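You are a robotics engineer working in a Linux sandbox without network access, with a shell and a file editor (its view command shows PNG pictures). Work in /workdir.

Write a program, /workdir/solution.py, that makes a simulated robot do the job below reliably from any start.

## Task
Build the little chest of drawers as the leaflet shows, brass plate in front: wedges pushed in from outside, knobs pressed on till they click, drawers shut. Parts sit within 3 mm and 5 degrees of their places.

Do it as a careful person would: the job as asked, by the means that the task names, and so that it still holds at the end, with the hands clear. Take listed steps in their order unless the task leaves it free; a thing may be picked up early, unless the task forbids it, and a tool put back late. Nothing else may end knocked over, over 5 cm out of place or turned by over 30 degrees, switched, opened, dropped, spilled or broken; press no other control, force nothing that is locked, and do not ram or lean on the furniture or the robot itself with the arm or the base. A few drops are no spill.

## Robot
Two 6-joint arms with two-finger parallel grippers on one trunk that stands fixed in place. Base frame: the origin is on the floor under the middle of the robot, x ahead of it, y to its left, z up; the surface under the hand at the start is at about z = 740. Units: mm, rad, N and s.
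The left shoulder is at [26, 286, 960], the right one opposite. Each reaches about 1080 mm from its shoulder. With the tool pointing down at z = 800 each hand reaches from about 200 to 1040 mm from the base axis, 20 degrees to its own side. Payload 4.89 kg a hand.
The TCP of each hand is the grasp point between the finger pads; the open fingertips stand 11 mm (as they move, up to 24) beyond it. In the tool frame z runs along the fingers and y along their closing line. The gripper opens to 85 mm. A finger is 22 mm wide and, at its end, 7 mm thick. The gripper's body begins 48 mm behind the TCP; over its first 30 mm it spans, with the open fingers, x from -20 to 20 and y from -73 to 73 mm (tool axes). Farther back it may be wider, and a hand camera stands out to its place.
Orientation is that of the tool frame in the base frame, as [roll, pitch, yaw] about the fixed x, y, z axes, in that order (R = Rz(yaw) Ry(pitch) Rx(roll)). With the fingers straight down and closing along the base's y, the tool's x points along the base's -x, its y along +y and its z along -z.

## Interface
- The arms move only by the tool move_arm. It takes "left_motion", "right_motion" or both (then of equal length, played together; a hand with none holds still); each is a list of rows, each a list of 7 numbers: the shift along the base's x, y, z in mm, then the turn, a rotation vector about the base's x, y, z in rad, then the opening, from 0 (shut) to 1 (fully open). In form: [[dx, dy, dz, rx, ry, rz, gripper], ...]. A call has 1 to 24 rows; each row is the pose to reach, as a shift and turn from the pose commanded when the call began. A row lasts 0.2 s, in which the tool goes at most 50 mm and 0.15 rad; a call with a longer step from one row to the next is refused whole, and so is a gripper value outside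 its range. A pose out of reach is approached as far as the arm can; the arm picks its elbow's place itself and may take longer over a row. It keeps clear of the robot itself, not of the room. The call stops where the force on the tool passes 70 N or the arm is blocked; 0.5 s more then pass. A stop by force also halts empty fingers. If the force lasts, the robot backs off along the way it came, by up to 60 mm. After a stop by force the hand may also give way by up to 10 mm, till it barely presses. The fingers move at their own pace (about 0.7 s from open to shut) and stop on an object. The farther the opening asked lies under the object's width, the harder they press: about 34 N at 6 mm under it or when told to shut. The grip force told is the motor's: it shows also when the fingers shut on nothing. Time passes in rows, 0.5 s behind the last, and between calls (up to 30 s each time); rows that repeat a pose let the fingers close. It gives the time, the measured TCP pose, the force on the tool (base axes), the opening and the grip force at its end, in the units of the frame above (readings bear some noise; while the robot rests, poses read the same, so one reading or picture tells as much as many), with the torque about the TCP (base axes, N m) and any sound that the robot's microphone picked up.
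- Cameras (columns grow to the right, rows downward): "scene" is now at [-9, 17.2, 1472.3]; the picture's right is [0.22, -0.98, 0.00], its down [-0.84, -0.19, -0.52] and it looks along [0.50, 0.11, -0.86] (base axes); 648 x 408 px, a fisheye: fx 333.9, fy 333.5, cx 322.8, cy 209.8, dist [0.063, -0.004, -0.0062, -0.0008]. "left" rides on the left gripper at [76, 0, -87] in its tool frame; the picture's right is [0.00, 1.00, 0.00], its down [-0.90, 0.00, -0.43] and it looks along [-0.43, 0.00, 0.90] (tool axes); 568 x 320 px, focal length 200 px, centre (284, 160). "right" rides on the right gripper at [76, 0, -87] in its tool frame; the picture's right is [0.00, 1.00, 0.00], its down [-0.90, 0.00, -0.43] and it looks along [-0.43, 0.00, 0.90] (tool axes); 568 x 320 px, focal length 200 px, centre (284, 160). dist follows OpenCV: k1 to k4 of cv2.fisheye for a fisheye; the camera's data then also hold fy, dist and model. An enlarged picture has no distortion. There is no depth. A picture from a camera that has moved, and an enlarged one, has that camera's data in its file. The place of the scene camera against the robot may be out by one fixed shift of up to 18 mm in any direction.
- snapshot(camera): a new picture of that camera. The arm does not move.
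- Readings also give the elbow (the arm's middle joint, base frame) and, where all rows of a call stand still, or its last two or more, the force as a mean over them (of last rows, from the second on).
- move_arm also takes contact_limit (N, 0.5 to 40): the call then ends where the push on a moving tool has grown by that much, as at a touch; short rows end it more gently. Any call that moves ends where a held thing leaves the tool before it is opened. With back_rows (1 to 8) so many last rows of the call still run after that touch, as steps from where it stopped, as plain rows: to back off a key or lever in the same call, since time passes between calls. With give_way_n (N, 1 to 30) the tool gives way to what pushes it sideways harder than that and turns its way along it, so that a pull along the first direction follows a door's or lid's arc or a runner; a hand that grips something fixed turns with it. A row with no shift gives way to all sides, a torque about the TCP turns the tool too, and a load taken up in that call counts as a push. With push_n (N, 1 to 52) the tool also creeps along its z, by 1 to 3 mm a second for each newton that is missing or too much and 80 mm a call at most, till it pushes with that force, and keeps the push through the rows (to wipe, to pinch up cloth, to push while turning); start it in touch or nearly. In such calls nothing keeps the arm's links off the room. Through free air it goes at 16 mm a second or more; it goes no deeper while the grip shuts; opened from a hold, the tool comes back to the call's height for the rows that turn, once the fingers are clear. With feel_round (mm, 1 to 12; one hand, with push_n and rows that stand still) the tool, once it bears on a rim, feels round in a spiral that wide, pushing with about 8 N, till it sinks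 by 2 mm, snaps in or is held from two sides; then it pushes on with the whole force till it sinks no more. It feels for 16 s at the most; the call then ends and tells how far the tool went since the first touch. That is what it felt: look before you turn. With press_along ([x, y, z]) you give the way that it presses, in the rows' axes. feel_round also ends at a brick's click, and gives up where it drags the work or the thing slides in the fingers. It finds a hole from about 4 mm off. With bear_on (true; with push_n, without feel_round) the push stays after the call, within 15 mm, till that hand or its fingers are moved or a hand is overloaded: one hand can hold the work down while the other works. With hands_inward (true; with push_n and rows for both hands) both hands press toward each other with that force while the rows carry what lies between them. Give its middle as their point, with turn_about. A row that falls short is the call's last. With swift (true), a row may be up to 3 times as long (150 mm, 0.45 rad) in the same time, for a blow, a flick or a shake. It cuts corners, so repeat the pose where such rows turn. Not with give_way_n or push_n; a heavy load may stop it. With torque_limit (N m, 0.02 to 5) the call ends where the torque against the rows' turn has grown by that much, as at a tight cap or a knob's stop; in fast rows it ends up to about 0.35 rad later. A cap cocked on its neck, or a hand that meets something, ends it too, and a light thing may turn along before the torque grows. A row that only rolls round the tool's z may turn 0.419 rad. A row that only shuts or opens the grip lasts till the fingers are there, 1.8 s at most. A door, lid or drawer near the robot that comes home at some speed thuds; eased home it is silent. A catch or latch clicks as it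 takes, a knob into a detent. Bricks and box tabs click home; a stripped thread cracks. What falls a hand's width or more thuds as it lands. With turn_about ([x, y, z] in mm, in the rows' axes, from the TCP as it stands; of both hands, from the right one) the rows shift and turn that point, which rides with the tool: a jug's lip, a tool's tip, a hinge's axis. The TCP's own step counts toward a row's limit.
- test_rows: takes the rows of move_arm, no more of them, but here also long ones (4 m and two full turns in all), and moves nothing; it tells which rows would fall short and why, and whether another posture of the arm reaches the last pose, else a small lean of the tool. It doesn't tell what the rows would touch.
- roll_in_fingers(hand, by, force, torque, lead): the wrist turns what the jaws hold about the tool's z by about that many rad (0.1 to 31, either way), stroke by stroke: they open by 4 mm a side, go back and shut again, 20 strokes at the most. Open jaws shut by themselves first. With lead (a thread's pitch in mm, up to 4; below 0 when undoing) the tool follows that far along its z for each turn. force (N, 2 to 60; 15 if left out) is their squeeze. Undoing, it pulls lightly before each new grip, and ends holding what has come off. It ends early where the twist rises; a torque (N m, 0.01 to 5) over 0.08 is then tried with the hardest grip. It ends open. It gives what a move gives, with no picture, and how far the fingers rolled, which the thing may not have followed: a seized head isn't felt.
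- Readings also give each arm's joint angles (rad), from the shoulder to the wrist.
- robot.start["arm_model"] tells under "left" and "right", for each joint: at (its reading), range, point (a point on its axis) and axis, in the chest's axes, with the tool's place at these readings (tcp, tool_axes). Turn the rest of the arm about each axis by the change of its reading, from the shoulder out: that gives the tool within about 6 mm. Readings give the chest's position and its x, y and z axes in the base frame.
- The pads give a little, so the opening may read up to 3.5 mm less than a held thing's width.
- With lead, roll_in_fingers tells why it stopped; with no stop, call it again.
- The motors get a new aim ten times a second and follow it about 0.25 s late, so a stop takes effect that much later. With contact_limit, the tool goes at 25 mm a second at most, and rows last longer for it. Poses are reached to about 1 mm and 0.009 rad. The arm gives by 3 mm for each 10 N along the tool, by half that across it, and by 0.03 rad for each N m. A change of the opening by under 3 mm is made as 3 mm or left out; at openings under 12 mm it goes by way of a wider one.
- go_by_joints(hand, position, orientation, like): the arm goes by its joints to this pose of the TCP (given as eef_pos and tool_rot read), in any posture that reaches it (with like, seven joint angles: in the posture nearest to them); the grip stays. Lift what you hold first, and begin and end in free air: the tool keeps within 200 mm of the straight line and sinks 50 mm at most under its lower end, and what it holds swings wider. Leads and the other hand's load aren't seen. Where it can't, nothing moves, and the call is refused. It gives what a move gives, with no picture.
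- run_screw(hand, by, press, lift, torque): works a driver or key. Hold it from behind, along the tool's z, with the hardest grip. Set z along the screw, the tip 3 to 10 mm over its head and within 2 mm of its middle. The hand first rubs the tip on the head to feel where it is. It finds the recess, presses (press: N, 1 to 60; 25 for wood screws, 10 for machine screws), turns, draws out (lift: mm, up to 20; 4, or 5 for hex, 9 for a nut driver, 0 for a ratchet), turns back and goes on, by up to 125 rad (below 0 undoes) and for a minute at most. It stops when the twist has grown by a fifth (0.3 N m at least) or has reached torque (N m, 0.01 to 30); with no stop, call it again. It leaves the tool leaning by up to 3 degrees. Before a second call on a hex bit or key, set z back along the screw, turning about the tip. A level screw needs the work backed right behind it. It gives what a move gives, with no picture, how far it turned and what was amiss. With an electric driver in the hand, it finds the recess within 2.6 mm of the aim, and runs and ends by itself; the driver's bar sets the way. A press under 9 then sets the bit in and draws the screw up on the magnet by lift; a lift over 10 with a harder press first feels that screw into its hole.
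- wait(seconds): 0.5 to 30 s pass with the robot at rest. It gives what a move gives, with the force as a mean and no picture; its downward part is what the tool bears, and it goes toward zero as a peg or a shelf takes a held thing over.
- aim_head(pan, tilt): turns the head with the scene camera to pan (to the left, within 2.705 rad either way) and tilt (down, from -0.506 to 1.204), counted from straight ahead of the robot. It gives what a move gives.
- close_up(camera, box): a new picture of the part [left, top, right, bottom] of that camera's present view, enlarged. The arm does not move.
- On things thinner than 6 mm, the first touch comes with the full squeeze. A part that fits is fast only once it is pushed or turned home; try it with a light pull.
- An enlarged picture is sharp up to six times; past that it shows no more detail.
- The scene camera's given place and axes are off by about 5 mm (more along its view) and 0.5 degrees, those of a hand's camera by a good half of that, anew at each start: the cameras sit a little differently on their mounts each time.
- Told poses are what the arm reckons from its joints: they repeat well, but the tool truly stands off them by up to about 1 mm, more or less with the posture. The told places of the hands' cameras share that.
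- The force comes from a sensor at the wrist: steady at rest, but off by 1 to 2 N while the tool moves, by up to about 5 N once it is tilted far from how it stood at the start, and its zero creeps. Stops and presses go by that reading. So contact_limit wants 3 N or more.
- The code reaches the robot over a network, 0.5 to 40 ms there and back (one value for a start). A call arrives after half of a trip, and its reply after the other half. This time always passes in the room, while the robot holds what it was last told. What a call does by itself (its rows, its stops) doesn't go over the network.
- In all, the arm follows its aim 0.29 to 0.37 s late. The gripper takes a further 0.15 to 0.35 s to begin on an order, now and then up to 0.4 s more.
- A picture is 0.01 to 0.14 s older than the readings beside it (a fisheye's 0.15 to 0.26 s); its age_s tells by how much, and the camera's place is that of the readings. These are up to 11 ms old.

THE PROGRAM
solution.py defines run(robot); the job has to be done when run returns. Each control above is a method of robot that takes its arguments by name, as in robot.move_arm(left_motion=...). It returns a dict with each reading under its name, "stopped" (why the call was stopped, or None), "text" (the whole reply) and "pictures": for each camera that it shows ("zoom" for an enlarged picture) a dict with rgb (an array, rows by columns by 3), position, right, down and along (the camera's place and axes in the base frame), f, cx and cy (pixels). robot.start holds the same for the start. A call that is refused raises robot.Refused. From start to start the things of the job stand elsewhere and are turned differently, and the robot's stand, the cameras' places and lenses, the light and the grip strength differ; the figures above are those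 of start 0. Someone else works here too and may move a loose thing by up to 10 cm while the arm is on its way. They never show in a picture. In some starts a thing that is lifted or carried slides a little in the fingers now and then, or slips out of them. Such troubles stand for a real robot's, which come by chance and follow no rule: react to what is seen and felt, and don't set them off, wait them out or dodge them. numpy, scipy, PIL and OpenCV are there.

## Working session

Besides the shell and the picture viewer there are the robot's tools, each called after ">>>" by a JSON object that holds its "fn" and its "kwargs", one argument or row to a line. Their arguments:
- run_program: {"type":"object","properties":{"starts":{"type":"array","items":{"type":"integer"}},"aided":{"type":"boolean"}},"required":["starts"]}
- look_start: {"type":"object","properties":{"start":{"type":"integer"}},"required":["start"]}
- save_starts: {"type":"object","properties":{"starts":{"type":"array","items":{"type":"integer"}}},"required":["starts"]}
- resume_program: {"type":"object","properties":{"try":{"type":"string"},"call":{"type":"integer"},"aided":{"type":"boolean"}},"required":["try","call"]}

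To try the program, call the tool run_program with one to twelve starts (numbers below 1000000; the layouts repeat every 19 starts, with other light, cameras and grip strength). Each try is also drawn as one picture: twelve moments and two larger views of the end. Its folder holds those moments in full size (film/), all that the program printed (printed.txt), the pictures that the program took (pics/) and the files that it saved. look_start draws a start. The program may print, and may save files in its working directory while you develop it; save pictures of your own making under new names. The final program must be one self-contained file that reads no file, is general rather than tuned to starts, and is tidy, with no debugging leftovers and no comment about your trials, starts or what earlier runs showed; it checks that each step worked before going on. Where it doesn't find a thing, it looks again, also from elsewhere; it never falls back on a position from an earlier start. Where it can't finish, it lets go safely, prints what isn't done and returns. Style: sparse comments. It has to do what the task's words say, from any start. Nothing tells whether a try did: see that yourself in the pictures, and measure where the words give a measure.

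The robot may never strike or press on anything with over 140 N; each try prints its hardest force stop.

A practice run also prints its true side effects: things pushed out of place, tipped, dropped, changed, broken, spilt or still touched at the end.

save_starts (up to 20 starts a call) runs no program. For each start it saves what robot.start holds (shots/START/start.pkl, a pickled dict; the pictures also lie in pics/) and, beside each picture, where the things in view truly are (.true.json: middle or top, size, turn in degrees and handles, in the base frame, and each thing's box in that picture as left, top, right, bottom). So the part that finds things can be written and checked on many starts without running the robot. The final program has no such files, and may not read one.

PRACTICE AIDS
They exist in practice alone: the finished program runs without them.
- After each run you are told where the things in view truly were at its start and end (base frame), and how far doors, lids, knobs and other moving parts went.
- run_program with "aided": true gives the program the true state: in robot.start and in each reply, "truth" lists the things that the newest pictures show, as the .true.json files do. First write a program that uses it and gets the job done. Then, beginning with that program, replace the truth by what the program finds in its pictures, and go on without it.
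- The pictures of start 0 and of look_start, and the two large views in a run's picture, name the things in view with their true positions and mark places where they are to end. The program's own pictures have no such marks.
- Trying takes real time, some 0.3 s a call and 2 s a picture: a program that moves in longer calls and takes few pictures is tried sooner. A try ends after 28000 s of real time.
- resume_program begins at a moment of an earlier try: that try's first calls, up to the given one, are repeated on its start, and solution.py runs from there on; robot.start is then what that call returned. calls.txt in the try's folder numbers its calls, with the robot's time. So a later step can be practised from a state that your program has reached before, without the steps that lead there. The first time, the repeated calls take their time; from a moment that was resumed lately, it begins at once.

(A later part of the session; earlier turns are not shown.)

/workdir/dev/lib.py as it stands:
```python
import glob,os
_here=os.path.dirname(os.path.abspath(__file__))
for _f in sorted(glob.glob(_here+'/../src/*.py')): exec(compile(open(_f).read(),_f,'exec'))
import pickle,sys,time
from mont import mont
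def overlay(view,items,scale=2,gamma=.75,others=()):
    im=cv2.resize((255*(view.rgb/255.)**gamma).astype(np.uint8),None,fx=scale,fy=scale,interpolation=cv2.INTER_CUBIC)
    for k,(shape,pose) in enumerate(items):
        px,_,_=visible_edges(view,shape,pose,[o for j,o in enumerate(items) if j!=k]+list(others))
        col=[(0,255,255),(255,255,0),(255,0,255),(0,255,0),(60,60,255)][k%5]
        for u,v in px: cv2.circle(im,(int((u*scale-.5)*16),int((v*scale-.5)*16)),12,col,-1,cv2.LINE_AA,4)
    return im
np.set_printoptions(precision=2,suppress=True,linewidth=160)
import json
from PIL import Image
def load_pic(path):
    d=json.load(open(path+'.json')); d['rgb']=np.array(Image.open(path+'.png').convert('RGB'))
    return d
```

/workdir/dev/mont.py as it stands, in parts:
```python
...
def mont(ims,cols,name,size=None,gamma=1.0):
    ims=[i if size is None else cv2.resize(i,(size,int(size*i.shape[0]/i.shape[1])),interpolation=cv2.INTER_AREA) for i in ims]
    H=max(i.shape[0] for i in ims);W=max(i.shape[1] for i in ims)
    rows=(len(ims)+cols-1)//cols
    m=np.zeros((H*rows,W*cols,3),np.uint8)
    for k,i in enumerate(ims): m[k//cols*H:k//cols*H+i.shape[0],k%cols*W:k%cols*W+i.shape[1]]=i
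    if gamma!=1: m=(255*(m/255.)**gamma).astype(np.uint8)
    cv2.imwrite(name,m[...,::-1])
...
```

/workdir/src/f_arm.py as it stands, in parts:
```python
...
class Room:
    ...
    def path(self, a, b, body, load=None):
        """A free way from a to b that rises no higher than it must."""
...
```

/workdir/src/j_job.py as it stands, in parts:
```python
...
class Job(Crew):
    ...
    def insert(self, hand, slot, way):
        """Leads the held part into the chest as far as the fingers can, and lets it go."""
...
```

```bash
cd /workdir && sed -n '/== call 501/,/== call 899/p' runs/018_start35/printed.txt | sed -E 's/TRUE (\[[^]]*\] [-0-9.]+).*small \[[^]]*\]/TRUE \1/' | cut -c1-170; ls runs/018_start35/seen | sed -n '/^050/,/^08[0-9]/p' | tr '\n' ' '
```

```text
== call 501 clock 878.8 real 1348 cpu 93: knob
  rearrange knob block inf 0.38 0.56
take knob block right 0.56 [ 599.72 -231.76  757.55]
      TRUE [706.0, 141.0, 749.0] -71.0
  inspect knob block 0.9 126 [-0.25 -0.09  0.57 -0.02 -0.02  0.26]
  at grasp [-0.28  0.25  0.39] [-0.9 -0.7  0.9]
  width 67.9 [-0.5 -1.   0.6]
  dragged [-0.3   0.75  0.57  0.09 -0.03 -0.01] [ 0.  -1.2 -0.6]
      TRUE [706.0, 141.0, 749.0] -71.0
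  inspect knob block 0.88 124 [-0.53  0.04 -0.02 -0.03 -0.07  0.2 ]
take knob left 2.16 [ 546.   -228.44  745.08]
      TRUE [706.0, 141.0, 749.0] -71.0
  inspect knob 0.41 138 [-0.08 -0.01 -0.   -0.    0.   -3.16]
  at grasp [ 0.22 -0.08  0.1 ] [-0.4 -2.  -0.7]
  width 14.9 [-0.4 -2.1 -0.6]
  watch 11 [-0.07  0.03  0.04]
      TRUE [706.0, 141.0, 749.0] -71.0
      TRUE [706.0, 141.0, 749.0] -71.0
   fit plinth 1 74 0.65
   fit plinth 0 260 0.63
   fit knob 1 81 0.43
   fit knob 0 69 0.63
  measure [-2.4 -0.9  1.1 -0.5  1.4  0. ] [ 1.9  1.  -0.6] [-1.9 -0.5  1. ]
  steady [0.12 0.37 1.06] [-4.7 -5.9 31.3] 0.0
   feel [-6.61 -3.43 -0.61] [-3.9 -0.9 -0.6]
  entered 0 False 0.0 [ 1.03 -7.37 -0.61] [-3.9 -0.9 -0.6]
  watch 10 [0.13 0.38 0.44]
      TRUE [707.0, 142.0, 749.0] -71.0
      TRUE [707.0, 142.0, 749.0] -71.0
   fit plinth 1 664 0.58
   fit plinth 0 277 0.66
   fit knob 1 45 0.0
   fit knob 0 69 0.63
  measure [-0.2 -0.2 -0.1 -0.   0.1  0. ] [0.7 0.1 0.1] [-1.6 -0.5  0.5]
  steady [0.95 0.11 0.76] [-4.7 -4.7 30.7] 0.0
   feel [-7.7  -2.5   0.14] [-3.9 -0.9 -1.6]
   feel [-7.8  -2.6  -0.36] [-3.9 -1.  -1. ]
   feel [-7.   -2.3  -0.66] [-3.9 -1.  -1.1]
   feel [-7.46 -2.46  0.14] [-2.4 -0.9 -1.1]
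   feel [-7.04 -2.34 -0.46] [-4.5 -0.9 -1.5]
  entered 1 False 0.0 [-1.19 -7.41 -0.47] [-4.5 -0.9 -1.5]
  watch 10 [0.02 0.13 0.38]
      TRUE [709.0, 142.0, 749.0] -71.0
      TRUE [709.0, 142.0, 749.0] -71.0
   fit plinth 1 232 0.58
   fit plinth 0 311 0.63
   fit knob 1 0 0.0
   fit knob 0 71 0.65
  measure [-0.9 -0.4 -0.2 -0.9  2.5  0. ] [ 1.1  0.7 -0.1] [-0.9  0.7 -0.2]
  steady [0.44 0.77 0.72] [-4.5 -4.8 30.7] 0.0
   feel [-8.21 -3.11  0.14] [-4.  -1.1 -1.5]
   feel [-8.3  -3.01  0.04] [-2.  -0.4 -1. ]
   feel [-7.71 -3.    0.04] [-4.5 -1.  -1.7]
   feel [-7.76 -2.76 -0.66] [-4.1 -0.8 -1.4]
   feel [-7.75 -2.75  0.04] [-1.9 -0.6 -0.9]
   feel [-7.86 -3.07 -0.16] [-3.8 -0.6 -0.4]
   feel [-7.05 -2.45 -0.76] [-3.9 -1.3 -1.1]
   feel [-7.46 -2.86 -0.36] [-2.  -0.7 -1.1]
   feel [-7.75 -2.95 -0.26] [-2.2 -0.5 -1.1]
  entered 2 False 0.0 [-0.8  -8.29  0.85] [-2.2 -0.5 -1.1]
  watch 10 [0.05 0.16 0.41]
      TRUE [710.0, 143.0, 749.0] -71.0
      TRUE [710.0, 143.0, 749.0] -71.0
   fit plinth 1 232 0.58
   fit plinth 0 322 0.63
   fit knob 1 0 0.0
   fit knob 0 62 0.74
  measure [-4.9 -1.5  0.1 -2.3  7.  -0.1] [1.6 1.  0.1] [-1.6  1.2  0. ]
      TRUE [710.0, 143.0, 749.0] -71.0
      TRUE [710.0, 143.0, 749.0] -71.0
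   fit plinth 1 232 0.59
   fit plinth 0 276 0.6
   fit knob 1 0 0.0
   fit knob 0 58 0.78
  measure [-1.6 -0.6 -0.1 -0.8  2.3 -0. ] [-0.2 -0.   0.5] [-1.4  0.9 -0.7]
Setback: the knob has shifted too far in the fingers
  AT call 637 Failed insert:1949 < mount:2065
      TRUE [710.0, 143.0, 749.0] -71.0
      TRUE [710.0, 143.0, 749.0] -71.0
      TRUE [710.0, 143.0, 749.0] -71.0
      TRUE [710.0, 143.0, 749.0] -71.0
missing {} gone []
   feel [0.25 0.11 7.37] [ 0.7 -2.3 -0.3]
  down 5.4 [ 0.7 -2.3 -0.3]
      TRUE [710.0, 143.0, 749.0] -71.0
  inspect knob 0.07 104 [ 2.31 -7.23  0.61  0.    0.    0.13]
Setback: the knob is not where it was
  AT call 658 Failed inspect:1626 < set_down:1753 < put_back:2087 < take_stock:2109
      TRUE [710.0, 143.0, 749.0] -71.0
      TRUE [710.0, 143.0, 749.0] -71.0
      TRUE [710.0, 143.0, 749.0] -71.0
      TRUE [710.0, 143.0, 749.0] -71.0
missing {} gone []
      TRUE [710.0, 143.0, 749.0] -71.0
  inspect knob 0.36 195 [-0.64  1.31 -0.24 -0.02  0.01 -5.46]
      TRUE [710.0, 143.0, 749.0] -71.0
  in chest knob [0.21]
      TRUE [710.0, 143.0, 749.0] -71.0
      TRUE [710.0, 143.0, 749.0] -71.0
      TRUE [710.0, 143.0, 749.0] -71.0
      TRUE [710.0, 143.0, 749.0] -71.0
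      TRUE [710.0, 143.0, 749.0] -71.0
== call 690 clock 1188.6 real 1899 cpu 129: knob
take knob right 3.9 [ 544.63 -242.48  747.21]
      TRUE [710.0, 143.0, 749.0] -71.0
  inspect knob 0.69 152 [ 0.03 -0.35  0.29  0.08 -0.01 -0.72]
  at grasp [0.21 0.61 0.23] [-1.5 -3.   0.9]
  width 14.4 [-1.5 -3.1  0.9]
  watch 18 [0.1  0.12 0.17]
      TRUE [710.0, 143.0, 749.0] -71.0
   fit plinth 0 243 0.65
   fit knob 0 69 0.44
Setback: the knob is not to be seen
  AT call 705 Failed measure:1680 < examine:1696 < insert:1943 < mount:2065
      TRUE [710.0, 143.0, 749.0] -71.0
      TRUE [710.0, 143.0, 749.0] -71.0
      TRUE [710.0, 143.0, 749.0] -71.0
      TRUE [710.0, 143.0, 749.0] -71.0
missing {} gone []
   feel [-0.18  0.09  3.6 ] [-1.4 -2.3  1.4]
  down 1.5 [-1.4 -2.3  1.4]
      TRUE [710.0, 143.0, 749.0] -71.0
  inspect knob 0.7 157 [ 0.19  0.49 -0.34  0.08 -0.01  0.54]
== call 726 clock 1252.5 real 1971 cpu 134: knob
  rearrange knob 4.7 5.64 8.25
take knob left 5.7 [ 544.85 -242.34  747.15]
      TRUE [710.0, 143.0, 749.0] -71.0
  inspect knob 0.77 134 [-0.29  0.43  0.07  0.06 -0.01  0.07]
  at grasp [ 0.48 -0.46  0.27] [ 0.8 -1.8 -0.9]
  width 14.9 [ 0.8 -1.8 -0.6]
  watch 9 [0.02 0.06 0.16]
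      TRUE [710.0, 143.0, 749.0] -71.0
   fit plinth 0 297 0.61
   fit knob 0 70 0.72
  measure [-5.8 -2.3  0.7 -3.3  9.6  0. ] [-0.3 -0.7 -0. ] [0. 0. 0.]
      TRUE [710.0, 143.0, 749.0] -71.0
   fit plinth 0 296 0.63
   fit knob 0 72 0.71
  measure [-1.  -0.4  0.1 -0.3  0.9  0. ] [-0.1  0.  -0.1] [0. 0. 0.]
Setback: the knob has shifted too far in the fingers
  AT call 745 Failed insert:1949 < mount:2065
      TRUE [710.0, 143.0, 749.0] -71.0
      TRUE [710.0, 143.0, 749.0] -71.0
      TRUE [710.0, 143.0, 749.0] -71.0
      TRUE [710.0, 143.0, 749.0] -71.0
missing {} gone []
   feel [ 0.39 -0.35  4.23] [ 0.9 -2.6  0. ]
  down 2.38 [ 0.9 -2.6  0. ]
      TRUE [710.0, 143.0, 749.0] -71.0
  inspect knob 0.36 92 [ 0.42 -4.5   1.62  0.01 -0.    2.15]
Setback: the knob is not where it was
  AT call 766 Failed inspect:1626 < set_down:1753 < put_back:2087 < take_stock:2109
      TRUE [710.0, 143.0, 749.0] -71.0
      TRUE [710.0, 143.0, 749.0] -71.0
      TRUE [710.0, 143.0, 749.0] -71.0
      TRUE [710.0, 143.0, 749.0] -71.0
missing {'knob': 1} gone []
      TRUE [710.0, 143.0, 749.0] -71.0
  in chest knob [0.18]
      TRUE [710.0, 143.0, 749.0] -71.0
      TRUE [710.0, 143.0, 749.0] -71.0
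      TRUE [710.0, 143.0, 749.0] -71.0
      TRUE [710.0, 143.0, 749.0] -71.0
      TRUE [710.0, 143.0, 749.0] -71.0
      TRUE [710.0, 143.0, 749.0] -71.0
      TRUE [710.0, 143.0, 749.0] -71.0
      TRUE [710.0, 143.0, 749.0] -71.0
      TRUE [710.0, 143.0, 749.0] -71.0
      TRUE [710.0, 143.0, 749.0] -71.0
      TRUE [710.0, 143.0, 749.0] -71.0
      TRUE [710.0, 143.0, 749.0] -71.0
      TRUE [710.0, 143.0, 749.0] -71.0
      TRUE [710.0, 143.0, 749.0] -71.0
      TRUE [710.0, 143.0, 749.0] -71.0
      TRUE [710.0, 143.0, 749.0] -71.0
      TRUE [710.0, 143.0, 749.0] -71.0
      TRUE [710.0, 143.0, 749.0] -71.0
      TRUE [710.0, 143.0, 749.0] -71.0
      TRUE [710.0, 143.0, 749.0] -71.0
      TRUE [710.0, 143.0, 749.0] -71.0
      TRUE [710.0, 143.0, 749.0] -71.0
== call 856 clock 1509.6 real 2256 cpu 171: knob
take knob right 4.38 [ 645.81 -254.49  758.1 ]
      TRUE [710.0, 143.0, 749.0] -71.0
  inspect knob 0.77 116 [ 0.34 -0.18 -0.13 -0.   -0.   -0.  ]
  at grasp [ 0.29 -0.27 -0.53] [-3.  -3.3  1.4]
  width 14.9 [-3.2 -2.9  1.3]
  watch 22 [0.08 0.1  0.15]
      TRUE [710.0, 143.0, 749.0] -71.0
      TRUE [710.0, 143.0, 749.0] -71.0
   fit plinth 1 248 0.58
   fit plinth 0 275 0.67
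   fit knob 1 0 0.0
   fit knob 0 68 0.82
  measure [-1.3 -0.6  1.9 -0.7  1.9  0. ] [0.7 0.7 1. ] [-1.8 -1.6 -0.6]
  steady [ 0.44  0.09 -0.84] [-7.5  1.7 32. ] 0.0
   feel [-5.42 -1.22 -0.04] [-1.5 -1.8  2.7]
   feel [-4.71 -1.62 -0.34] [-1.  -1.   1.8]
   feel [-2.62 -1.02 -0.14] [ 1.4 -0.3  3.5]
  entered 0 True 0.0 [ 0.12 -2.81 -1.23] [ 1.4 -0.3  3.5]
  HEARD 891 heard: snap
   press 2.53
   press 0.83
  watch 25 [0.27 0.29 0.29]
      TRUE [712.0, 143.0, 749.0] -71.0
      TRUE [712.0, 143.0, 749.0] -71.0
   fit plinth 1 488 0.59
   fit plinth 0 450 0.54
   fit knob 1 156 0.57
   fit knob 0 92 0.75
  measure [ 1.2  0.8  0.4 -0.   0.   0.2] [ 1.7 -0.2 -0.2] [-0.8 -1.1 -0.7]
  sits [-0.25  1.27 -0.01 -0.08 -0.02 -0.12]
== call 899 clock 1588.3 real 2381 cpu 178: knob
0501_drawer_0.jpg 0506_inspect_knob_block.jpg 0517_inspect_knob_block.jpg 0522_inspect_knob.jpg 0535_knob_0.jpg 0535_knob_1.jpg 0547_knob_0.jpg 0547_knob_1.jpg 0581_knob_0.jpg 0581_knob_1.jpg 0635_knob_0.jpg 0635_knob_1.jpg 0637_knob_0.jpg 0637_knob_1.jpg 0647_overview.jpg 0658_lost_knob.jpg 0666_overview.jpg 0669_lost_knob.jpg 0673_in_chest.jpg 0677_hunt.jpg 0680_hunt.jpg 0684_hunt.jpg 0687_hunt.jpg 0690_hunt.jpg 0694_inspect_knob.jpg 0705_lost_knob_0.jpg 0715_overview.jpg 0726_inspect_knob.jpg 0732_inspect_knob.jpg 0744_knob_0.jpg 0745_knob_0.jpg 0755_overview.jpg 0766_lost_knob.jpg 0774_overview.jpg 0777_in_chest.jpg 0781_hunt.jpg 0784_hunt.jpg 0788_hunt.jpg 0792_hunt.jpg 0795_hunt.jpg 0798_hunt.jpg 0801_hunt.jpg 
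```

```bash
cd /workdir && S=runs/018_start35/seen; python3 dev/mont.py pics/m.png 3 660 $S/0522_inspect_knob.jpg $S/0535_knob_0.jpg $S/0535_knob_1.jpg $S/0547_knob_1.jpg $S/0581_knob_1.jpg $S/0637_knob_0.jpg $S/0658_lost_knob.jpg $S/0669_lost_knob.jpg $S/0694_inspect_knob.jpg $S/0705_lost_knob_0.jpg $S/0732_inspect_knob.jpg $S/0745_knob_0.jpg $S/0766_lost_knob.jpg $S/0781_hunt.jpg $S/0784_hunt.jpg; cat dev/mont.py
```

```text
import sys,numpy as np,cv2
def mont(ims,cols,name,size=None,gamma=1.0):
    ims=[i if size is None else cv2.resize(i,(size,int(size*i.shape[0]/i.shape[1])),interpolation=cv2.INTER_AREA) for i in ims]
    H=max(i.shape[0] for i in ims);W=max(i.shape[1] for i in ims)
    rows=(len(ims)+cols-1)//cols
    m=np.zeros((H*rows,W*cols,3),np.uint8)
    for k,i in enumerate(ims): m[k//cols*H:k//cols*H+i.shape[0],k%cols*W:k%cols*W+i.shape[1]]=i
    if gamma!=1: m=(255*(m/255.)**gamma).astype(np.uint8)
    cv2.imwrite(name,m[...,::-1])
if __name__=='__main__':
    name,cols,size=sys.argv[1],int(sys.argv[2]),int(sys.argv[3])
    mont([cv2.imread(f)[...,::-1] for f in sys.argv[4:]],cols,name,size or None,0.8)
```

View /workdir/pics/m.png

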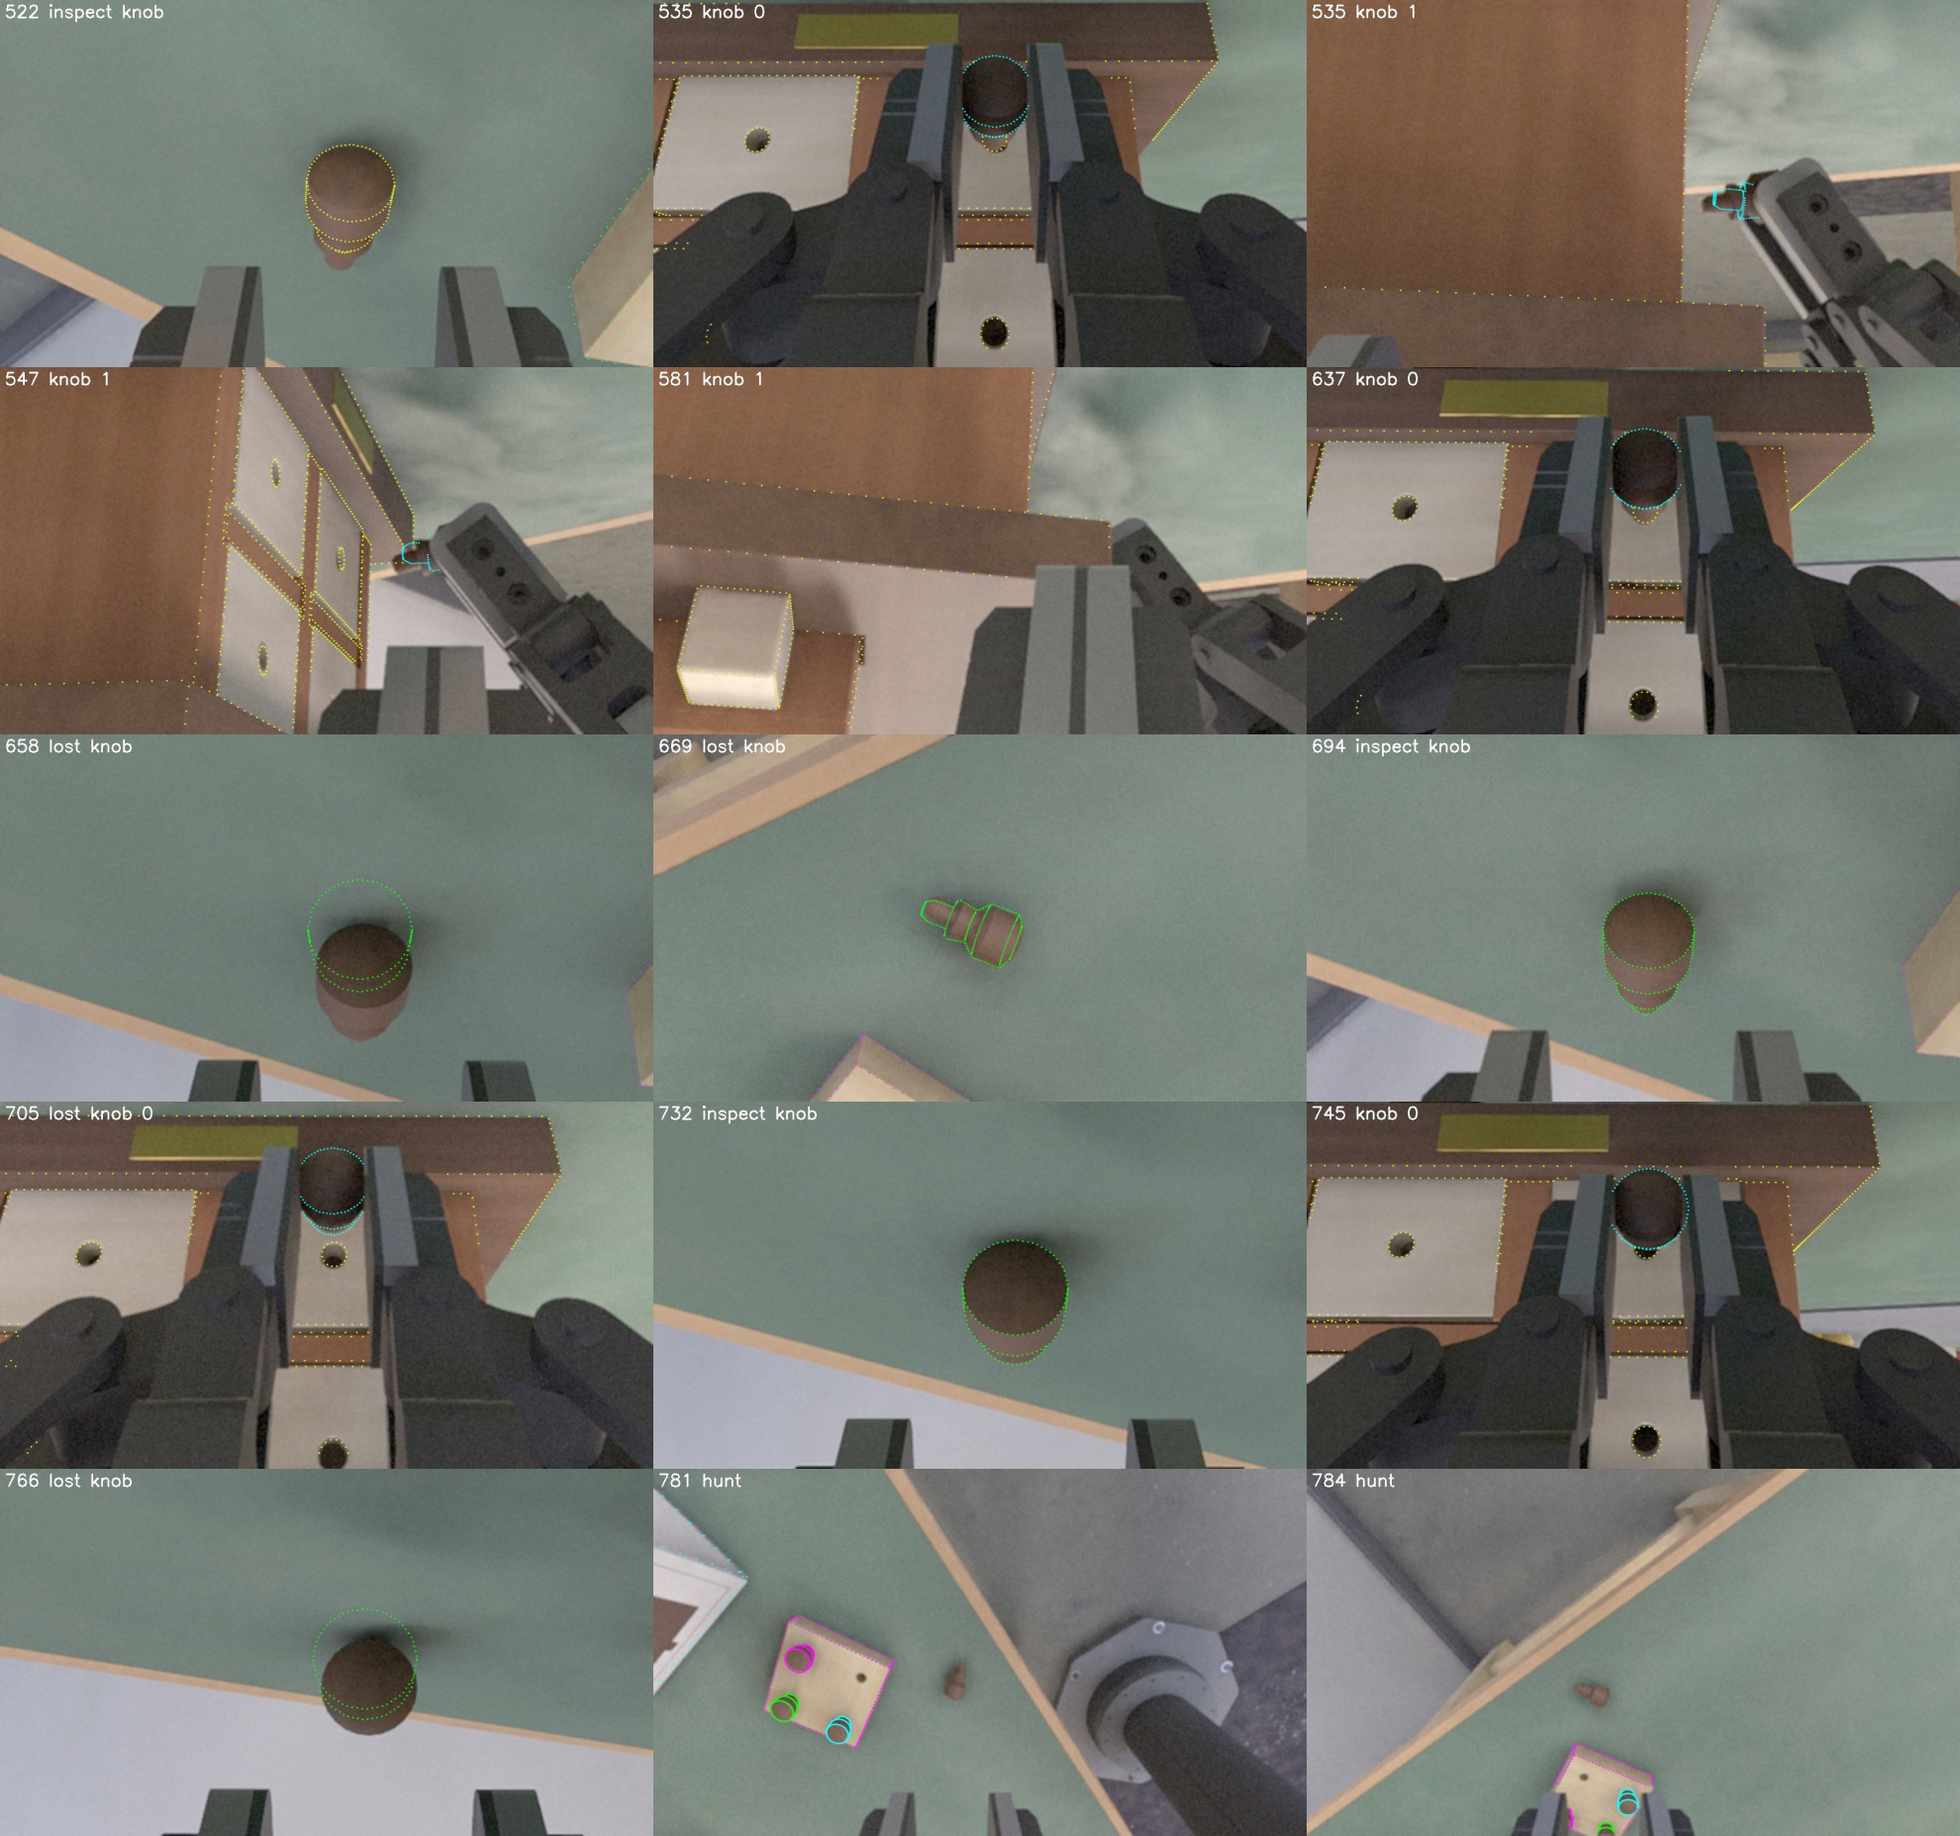

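```bash
cd /workdir && cat > dev/t24.py <<'E'
import sys; sys.path.insert(0,'dev')
from lib import *
ims=[]
for r,n in (('018_start35',669),('018_start35',535),('018_start35',899),('018_start32',556),('018_start32',588),('018_start32',616)):
    for k in (n-1,n):
        p=f'runs/{r}/pics/{k:03d}_zoom'
        if os.path.exists(p+'.png'):
            ims.append(cv2.resize(load_pic(p)['rgb'],None,fx=1,fy=1)); print(p, load_pic(p)['f'])
mont(ims,3,'pics/m.png',None,0.7)
E
python3 dev/t24.py
```

```text
Traceback (most recent call last):
  File "/workdir/dev/t24.py", line 9, in <module>
    mont(ims,3,'pics/m.png',None,0.7)
    ~~~~^^^^^^^^^^^^^^^^^^^^^^^^^^^^^
  File "/workdir/dev/mont.py", line 4, in mont
    H=max(i.shape[0] for i in ims);W=max(i.shape[1] for i in ims)
ValueError: max() iterable argument is empty
```

View /workdir/pics/m.png

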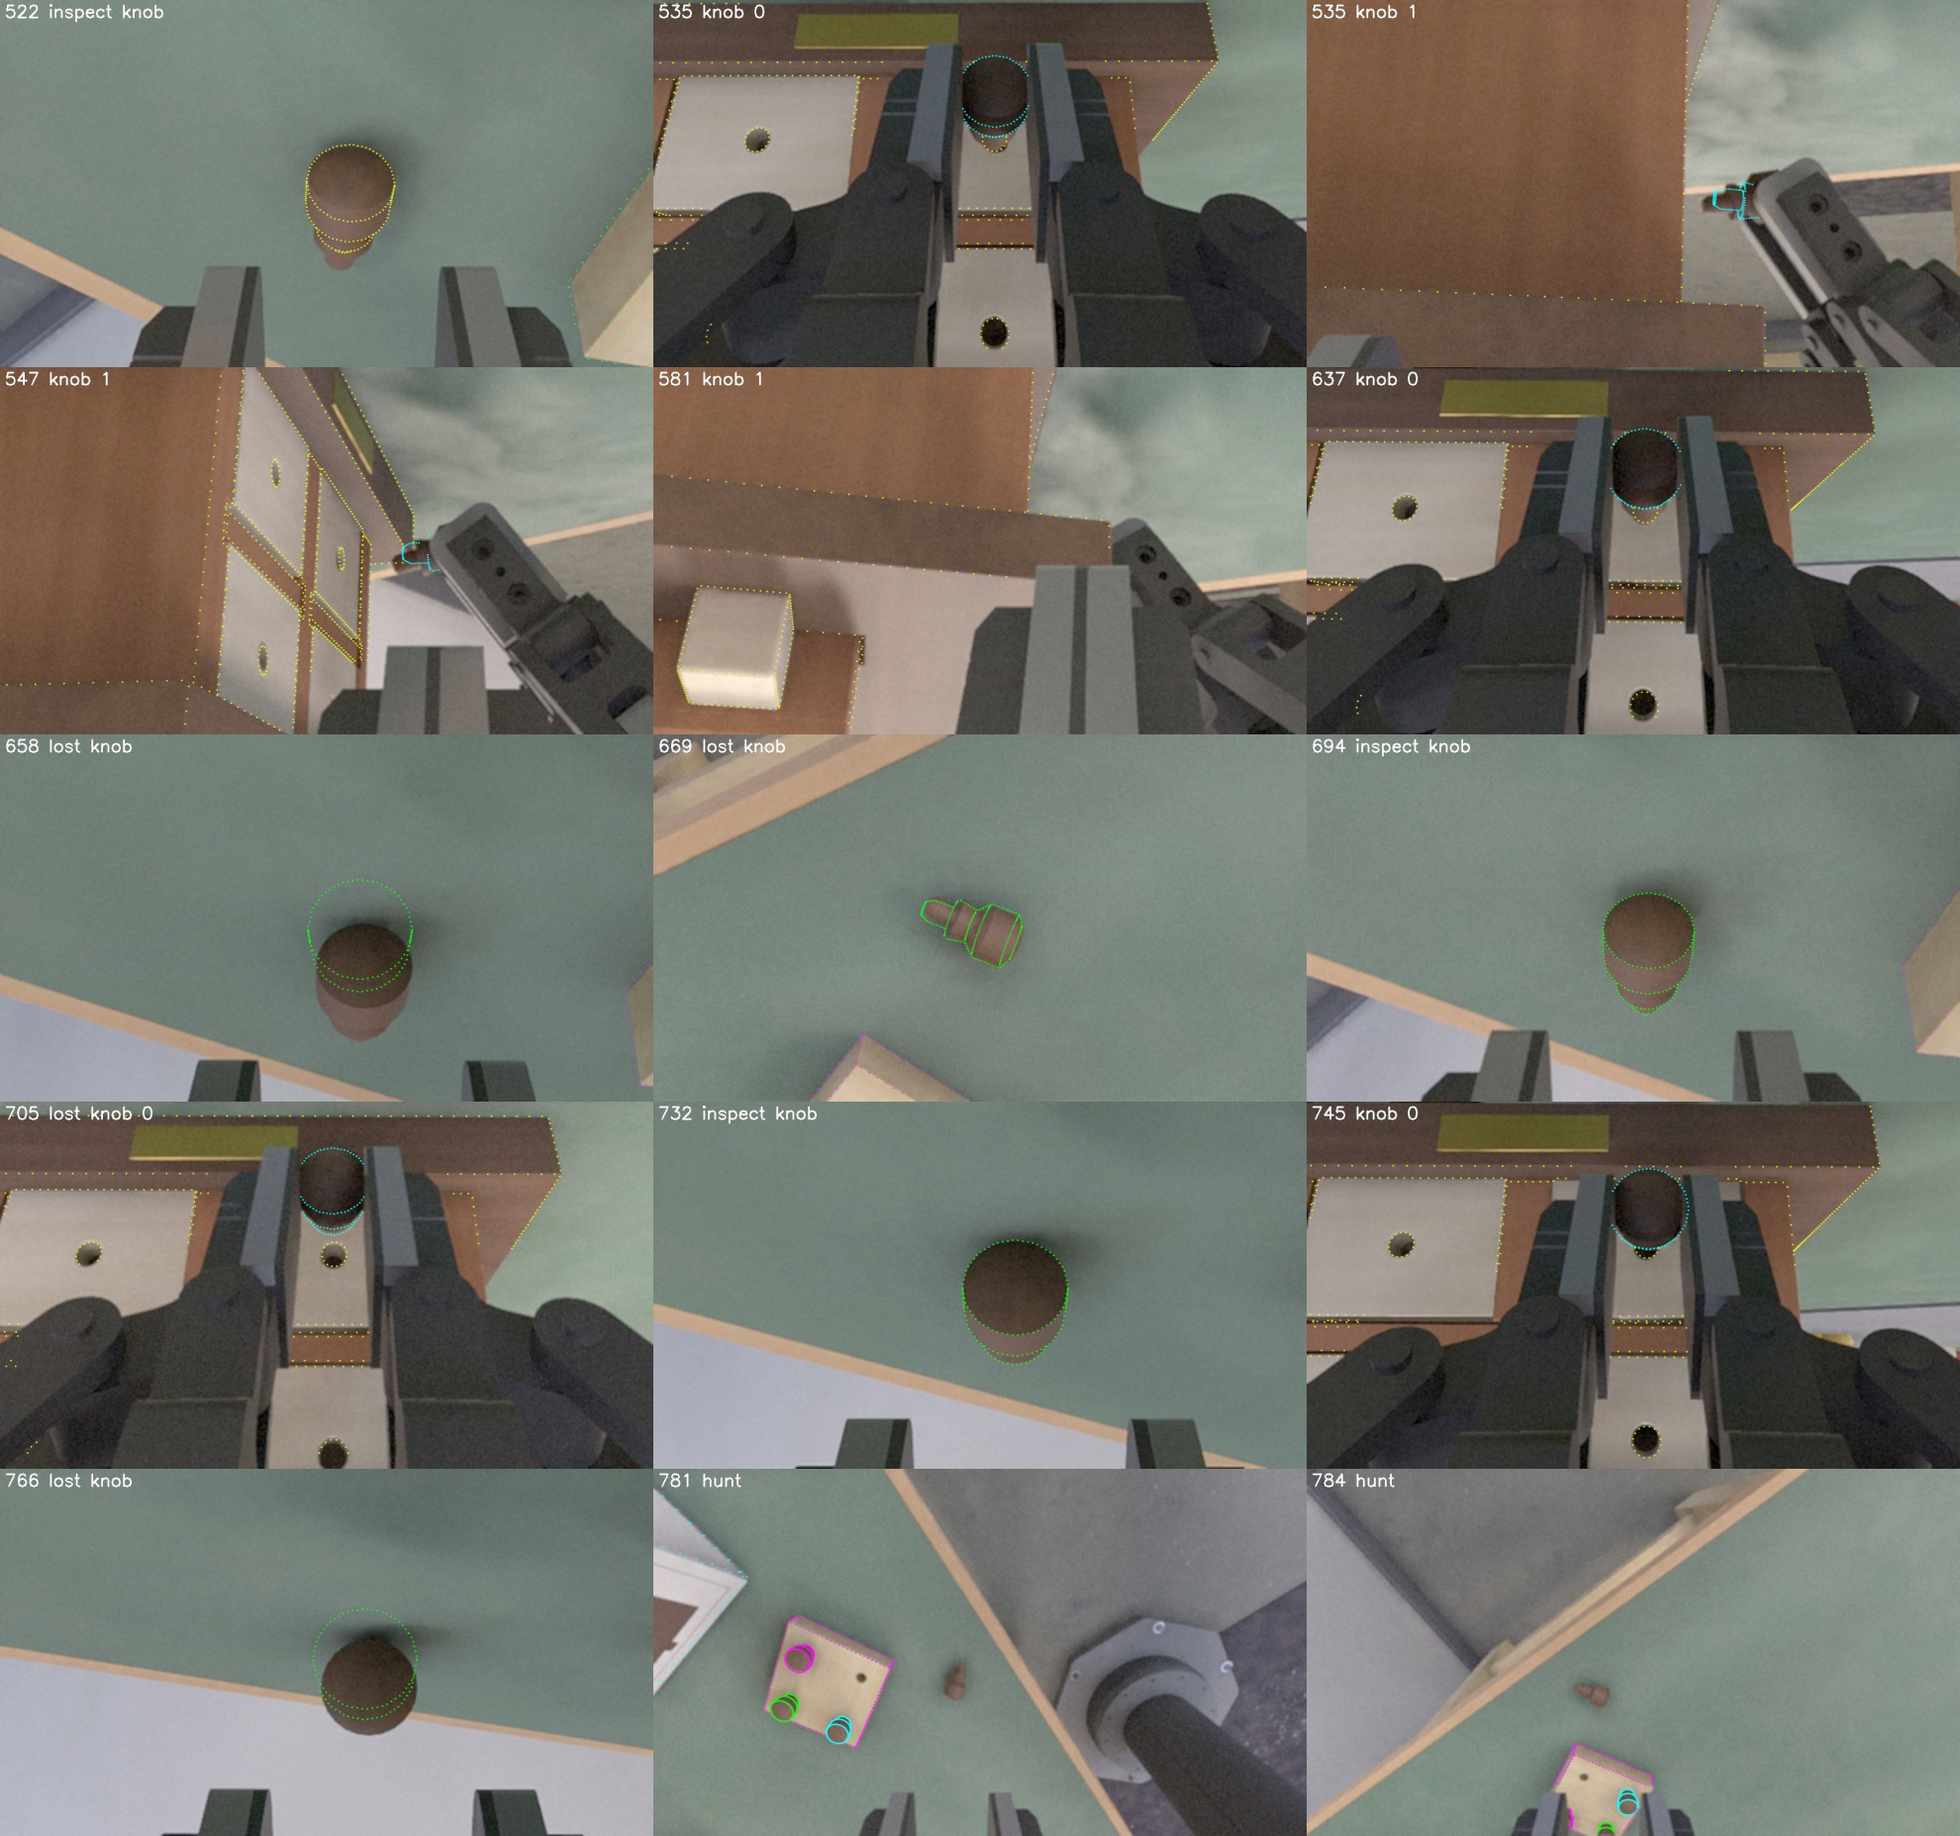

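```bash
cd /workdir && ls runs/018_start35/pics | grep png | tr '\n' ' ' | cut -c1-2500; ls runs/018_start35/seen | head -12 | tr '\n' ' '; head -12 runs/018_start35/calls.txt
```

```text
000_left.png 000_right.png 000_scene.png 006_zoom.png 007_zoom.png 008_zoom.png 009_zoom.png 013_zoom.png 017_zoom.png 021_zoom.png 025_zoom.png 031_zoom.png 035_zoom.png 039_zoom.png 043_zoom.png 048_zoom.png 054_zoom.png 071_zoom.png 075_zoom.png 090_zoom.png 091_zoom.png 098_zoom.png 099_zoom.png 1007_zoom.png 1008_zoom.png 1024_zoom.png 1025_zoom.png 1031_zoom.png 1032_zoom.png 1033_zoom.png 1034_zoom.png 1037_zoom.png 1041_zoom.png 1044_zoom.png 1048_zoom.png 1051_zoom.png 1054_zoom.png 1057_zoom.png 105_zoom.png 1061_zoom.png 1064_zoom.png 1067_zoom.png 1070_zoom.png 1073_zoom.png 1076_zoom.png 1079_zoom.png 1083_zoom.png 1086_zoom.png 1091_zoom.png 1096_zoom.png 1101_zoom.png 1107_zoom.png 1111_zoom.png 1114_zoom.png 1117_zoom.png 1122_zoom.png 1123_zoom.png 1124_zoom.png 1125_zoom.png 1128_zoom.png 1132_zoom.png 1135_zoom.png 1139_zoom.png 1142_zoom.png 1145_zoom.png 1148_zoom.png 1151_zoom.png 1154_zoom.png 1157_zoom.png 1160_zoom.png 1163_zoom.png 1166_zoom.png 1170_zoom.png 1174_zoom.png 1177_zoom.png 1182_zoom.png 1187_zoom.png 1192_zoom.png 1198_zoom.png 1201_zoom.png 1204_zoom.png 1207_zoom.png 120_zoom.png 1212_zoom.png 1213_zoom.png 1214_zoom.png 1215_zoom.png 1218_zoom.png 121_zoom.png 1223_zoom.png 1226_zoom.png 1230_zoom.png 1233_zoom.png 1236_zoom.png 1239_zoom.png 1242_zoom.png 1245_zoom.png 1248_zoom.png 1251_zoom.png 1254_zoom.png 1257_zoom.png 1260_zoom.png 1264_zoom.png 1267_zoom.png 1272_zoom.png 1277_zoom.png 1283_zoom.png 1289_zoom.png 128_zoom.png 1292_zoom.png 1295_zoom.png 1298_zoom.png 129_zoom.png 1303_zoom.png 1304_zoom.png 1305_zoom.png 1306_zoom.png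 1309_zoom.png 1313_zoom.png 1316_zoom.png 1320_zoom.png 1324_zoom.png 1327_zoom.png 1330_zoom.png 1333_zoom.png 1336_zoom.png 1339_zoom.png 1342_zoom.png 1345_zoom.png 1348_zoom.png 134_zoom.png 1352_zoom.png 1356_zoom.png 1359_zoom.png 1364_zoom.png 1369_zoom.png 1374_zoom.png 1380_zoom.png 1383_zoom.png 1386_zoom.png 1389_zoom.png 1394_zoom.png 1395_zoom.png 1396_zoom.png 1397_zoom.png 1400_zoom.png 1404_zoom.png 1407_zoom.png 1411_zoom.png 1415_zoom.png 1419_zoom.png 1422_zoom.png 1425_zoom.png 1428_zoom.png 1431_zoom.png 1434_zoom.png 1437_zoom.png 1440_zoom.png 1443_zoom.png 1447_zoom.png 1450_zoom.png 1455_zoom.png 1460_zoom.png 1465_zoom.png 146_zoom.png 1471_zoom.png 1474_zoom.png 1477_zoom.png 147_zoom.png 1480_zoom.png 1485_zoom.png 1486_zoom.png 1487_zoom.png 1488_zoom.png 1492_zoom.png 1497_zoom.png 1500_zoom.png 1504_zoom.png 1508_zoom.png 1511_zoom.png 1514_zoom
0008_overview.jpg 0011_calibrate.jpg 0014_calibrate.jpg 0017_calibrate.jpg 0020_calibrate.jpg 0025_calibrate.jpg 0028_calibrate.jpg 0031_calibrate.jpg 0034_calibrate.jpg 0038_hunt.jpg 0042_inspect_plinth.jpg 0056_inspect_plinth.jpg 1 3.6 s move_arm
2 7.1 s move_arm
3 8.2 s aim_head
4 9.3 s wait
5 9.3 s close_up
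6 9.3 s close_up
7 9.3 s close_up
8 9.4 s close_up
9 24.2 s move_arm
10 25.3 s wait
11 25.3 s close_up
12 29.5 s move_arm
```

```bash
cd /workdir && cat >> dev/lib.py <<'E'
def pic_of(run,call):
    ups=[int(l.split()[0]) for l in open(f'/workdir/runs/{run}/calls.txt') if l.split()[-1]=='close_up']
    files=sorted(glob.glob(f'/workdir/runs/{run}/pics/*_zoom.png'),key=lambda f:int(os.path.basename(f).split('_')[0]))
    return load_pic(files[ups.index(call)][:-4])
E
cat > dev/t24.py <<'E'
import sys; sys.path.insert(0,'dev')
from lib import *
ims=[]
for r,n in (('018_start35',669),('018_start35',535),('018_start35',899),('018_start35',898),('018_start32',556),('018_start32',588),('018_start32',616),('018_start32',587),('018_start32',615)):
    p=pic_of(r,n); ims.append(p['rgb']); print(p['f'])
mont(ims,3,'pics/m.png',None,0.7)
E
python3 dev/t24.py
```

```text
811.5
902.9
902.9
604.8
915.8
915.8
754.2
610.6
582.8
```

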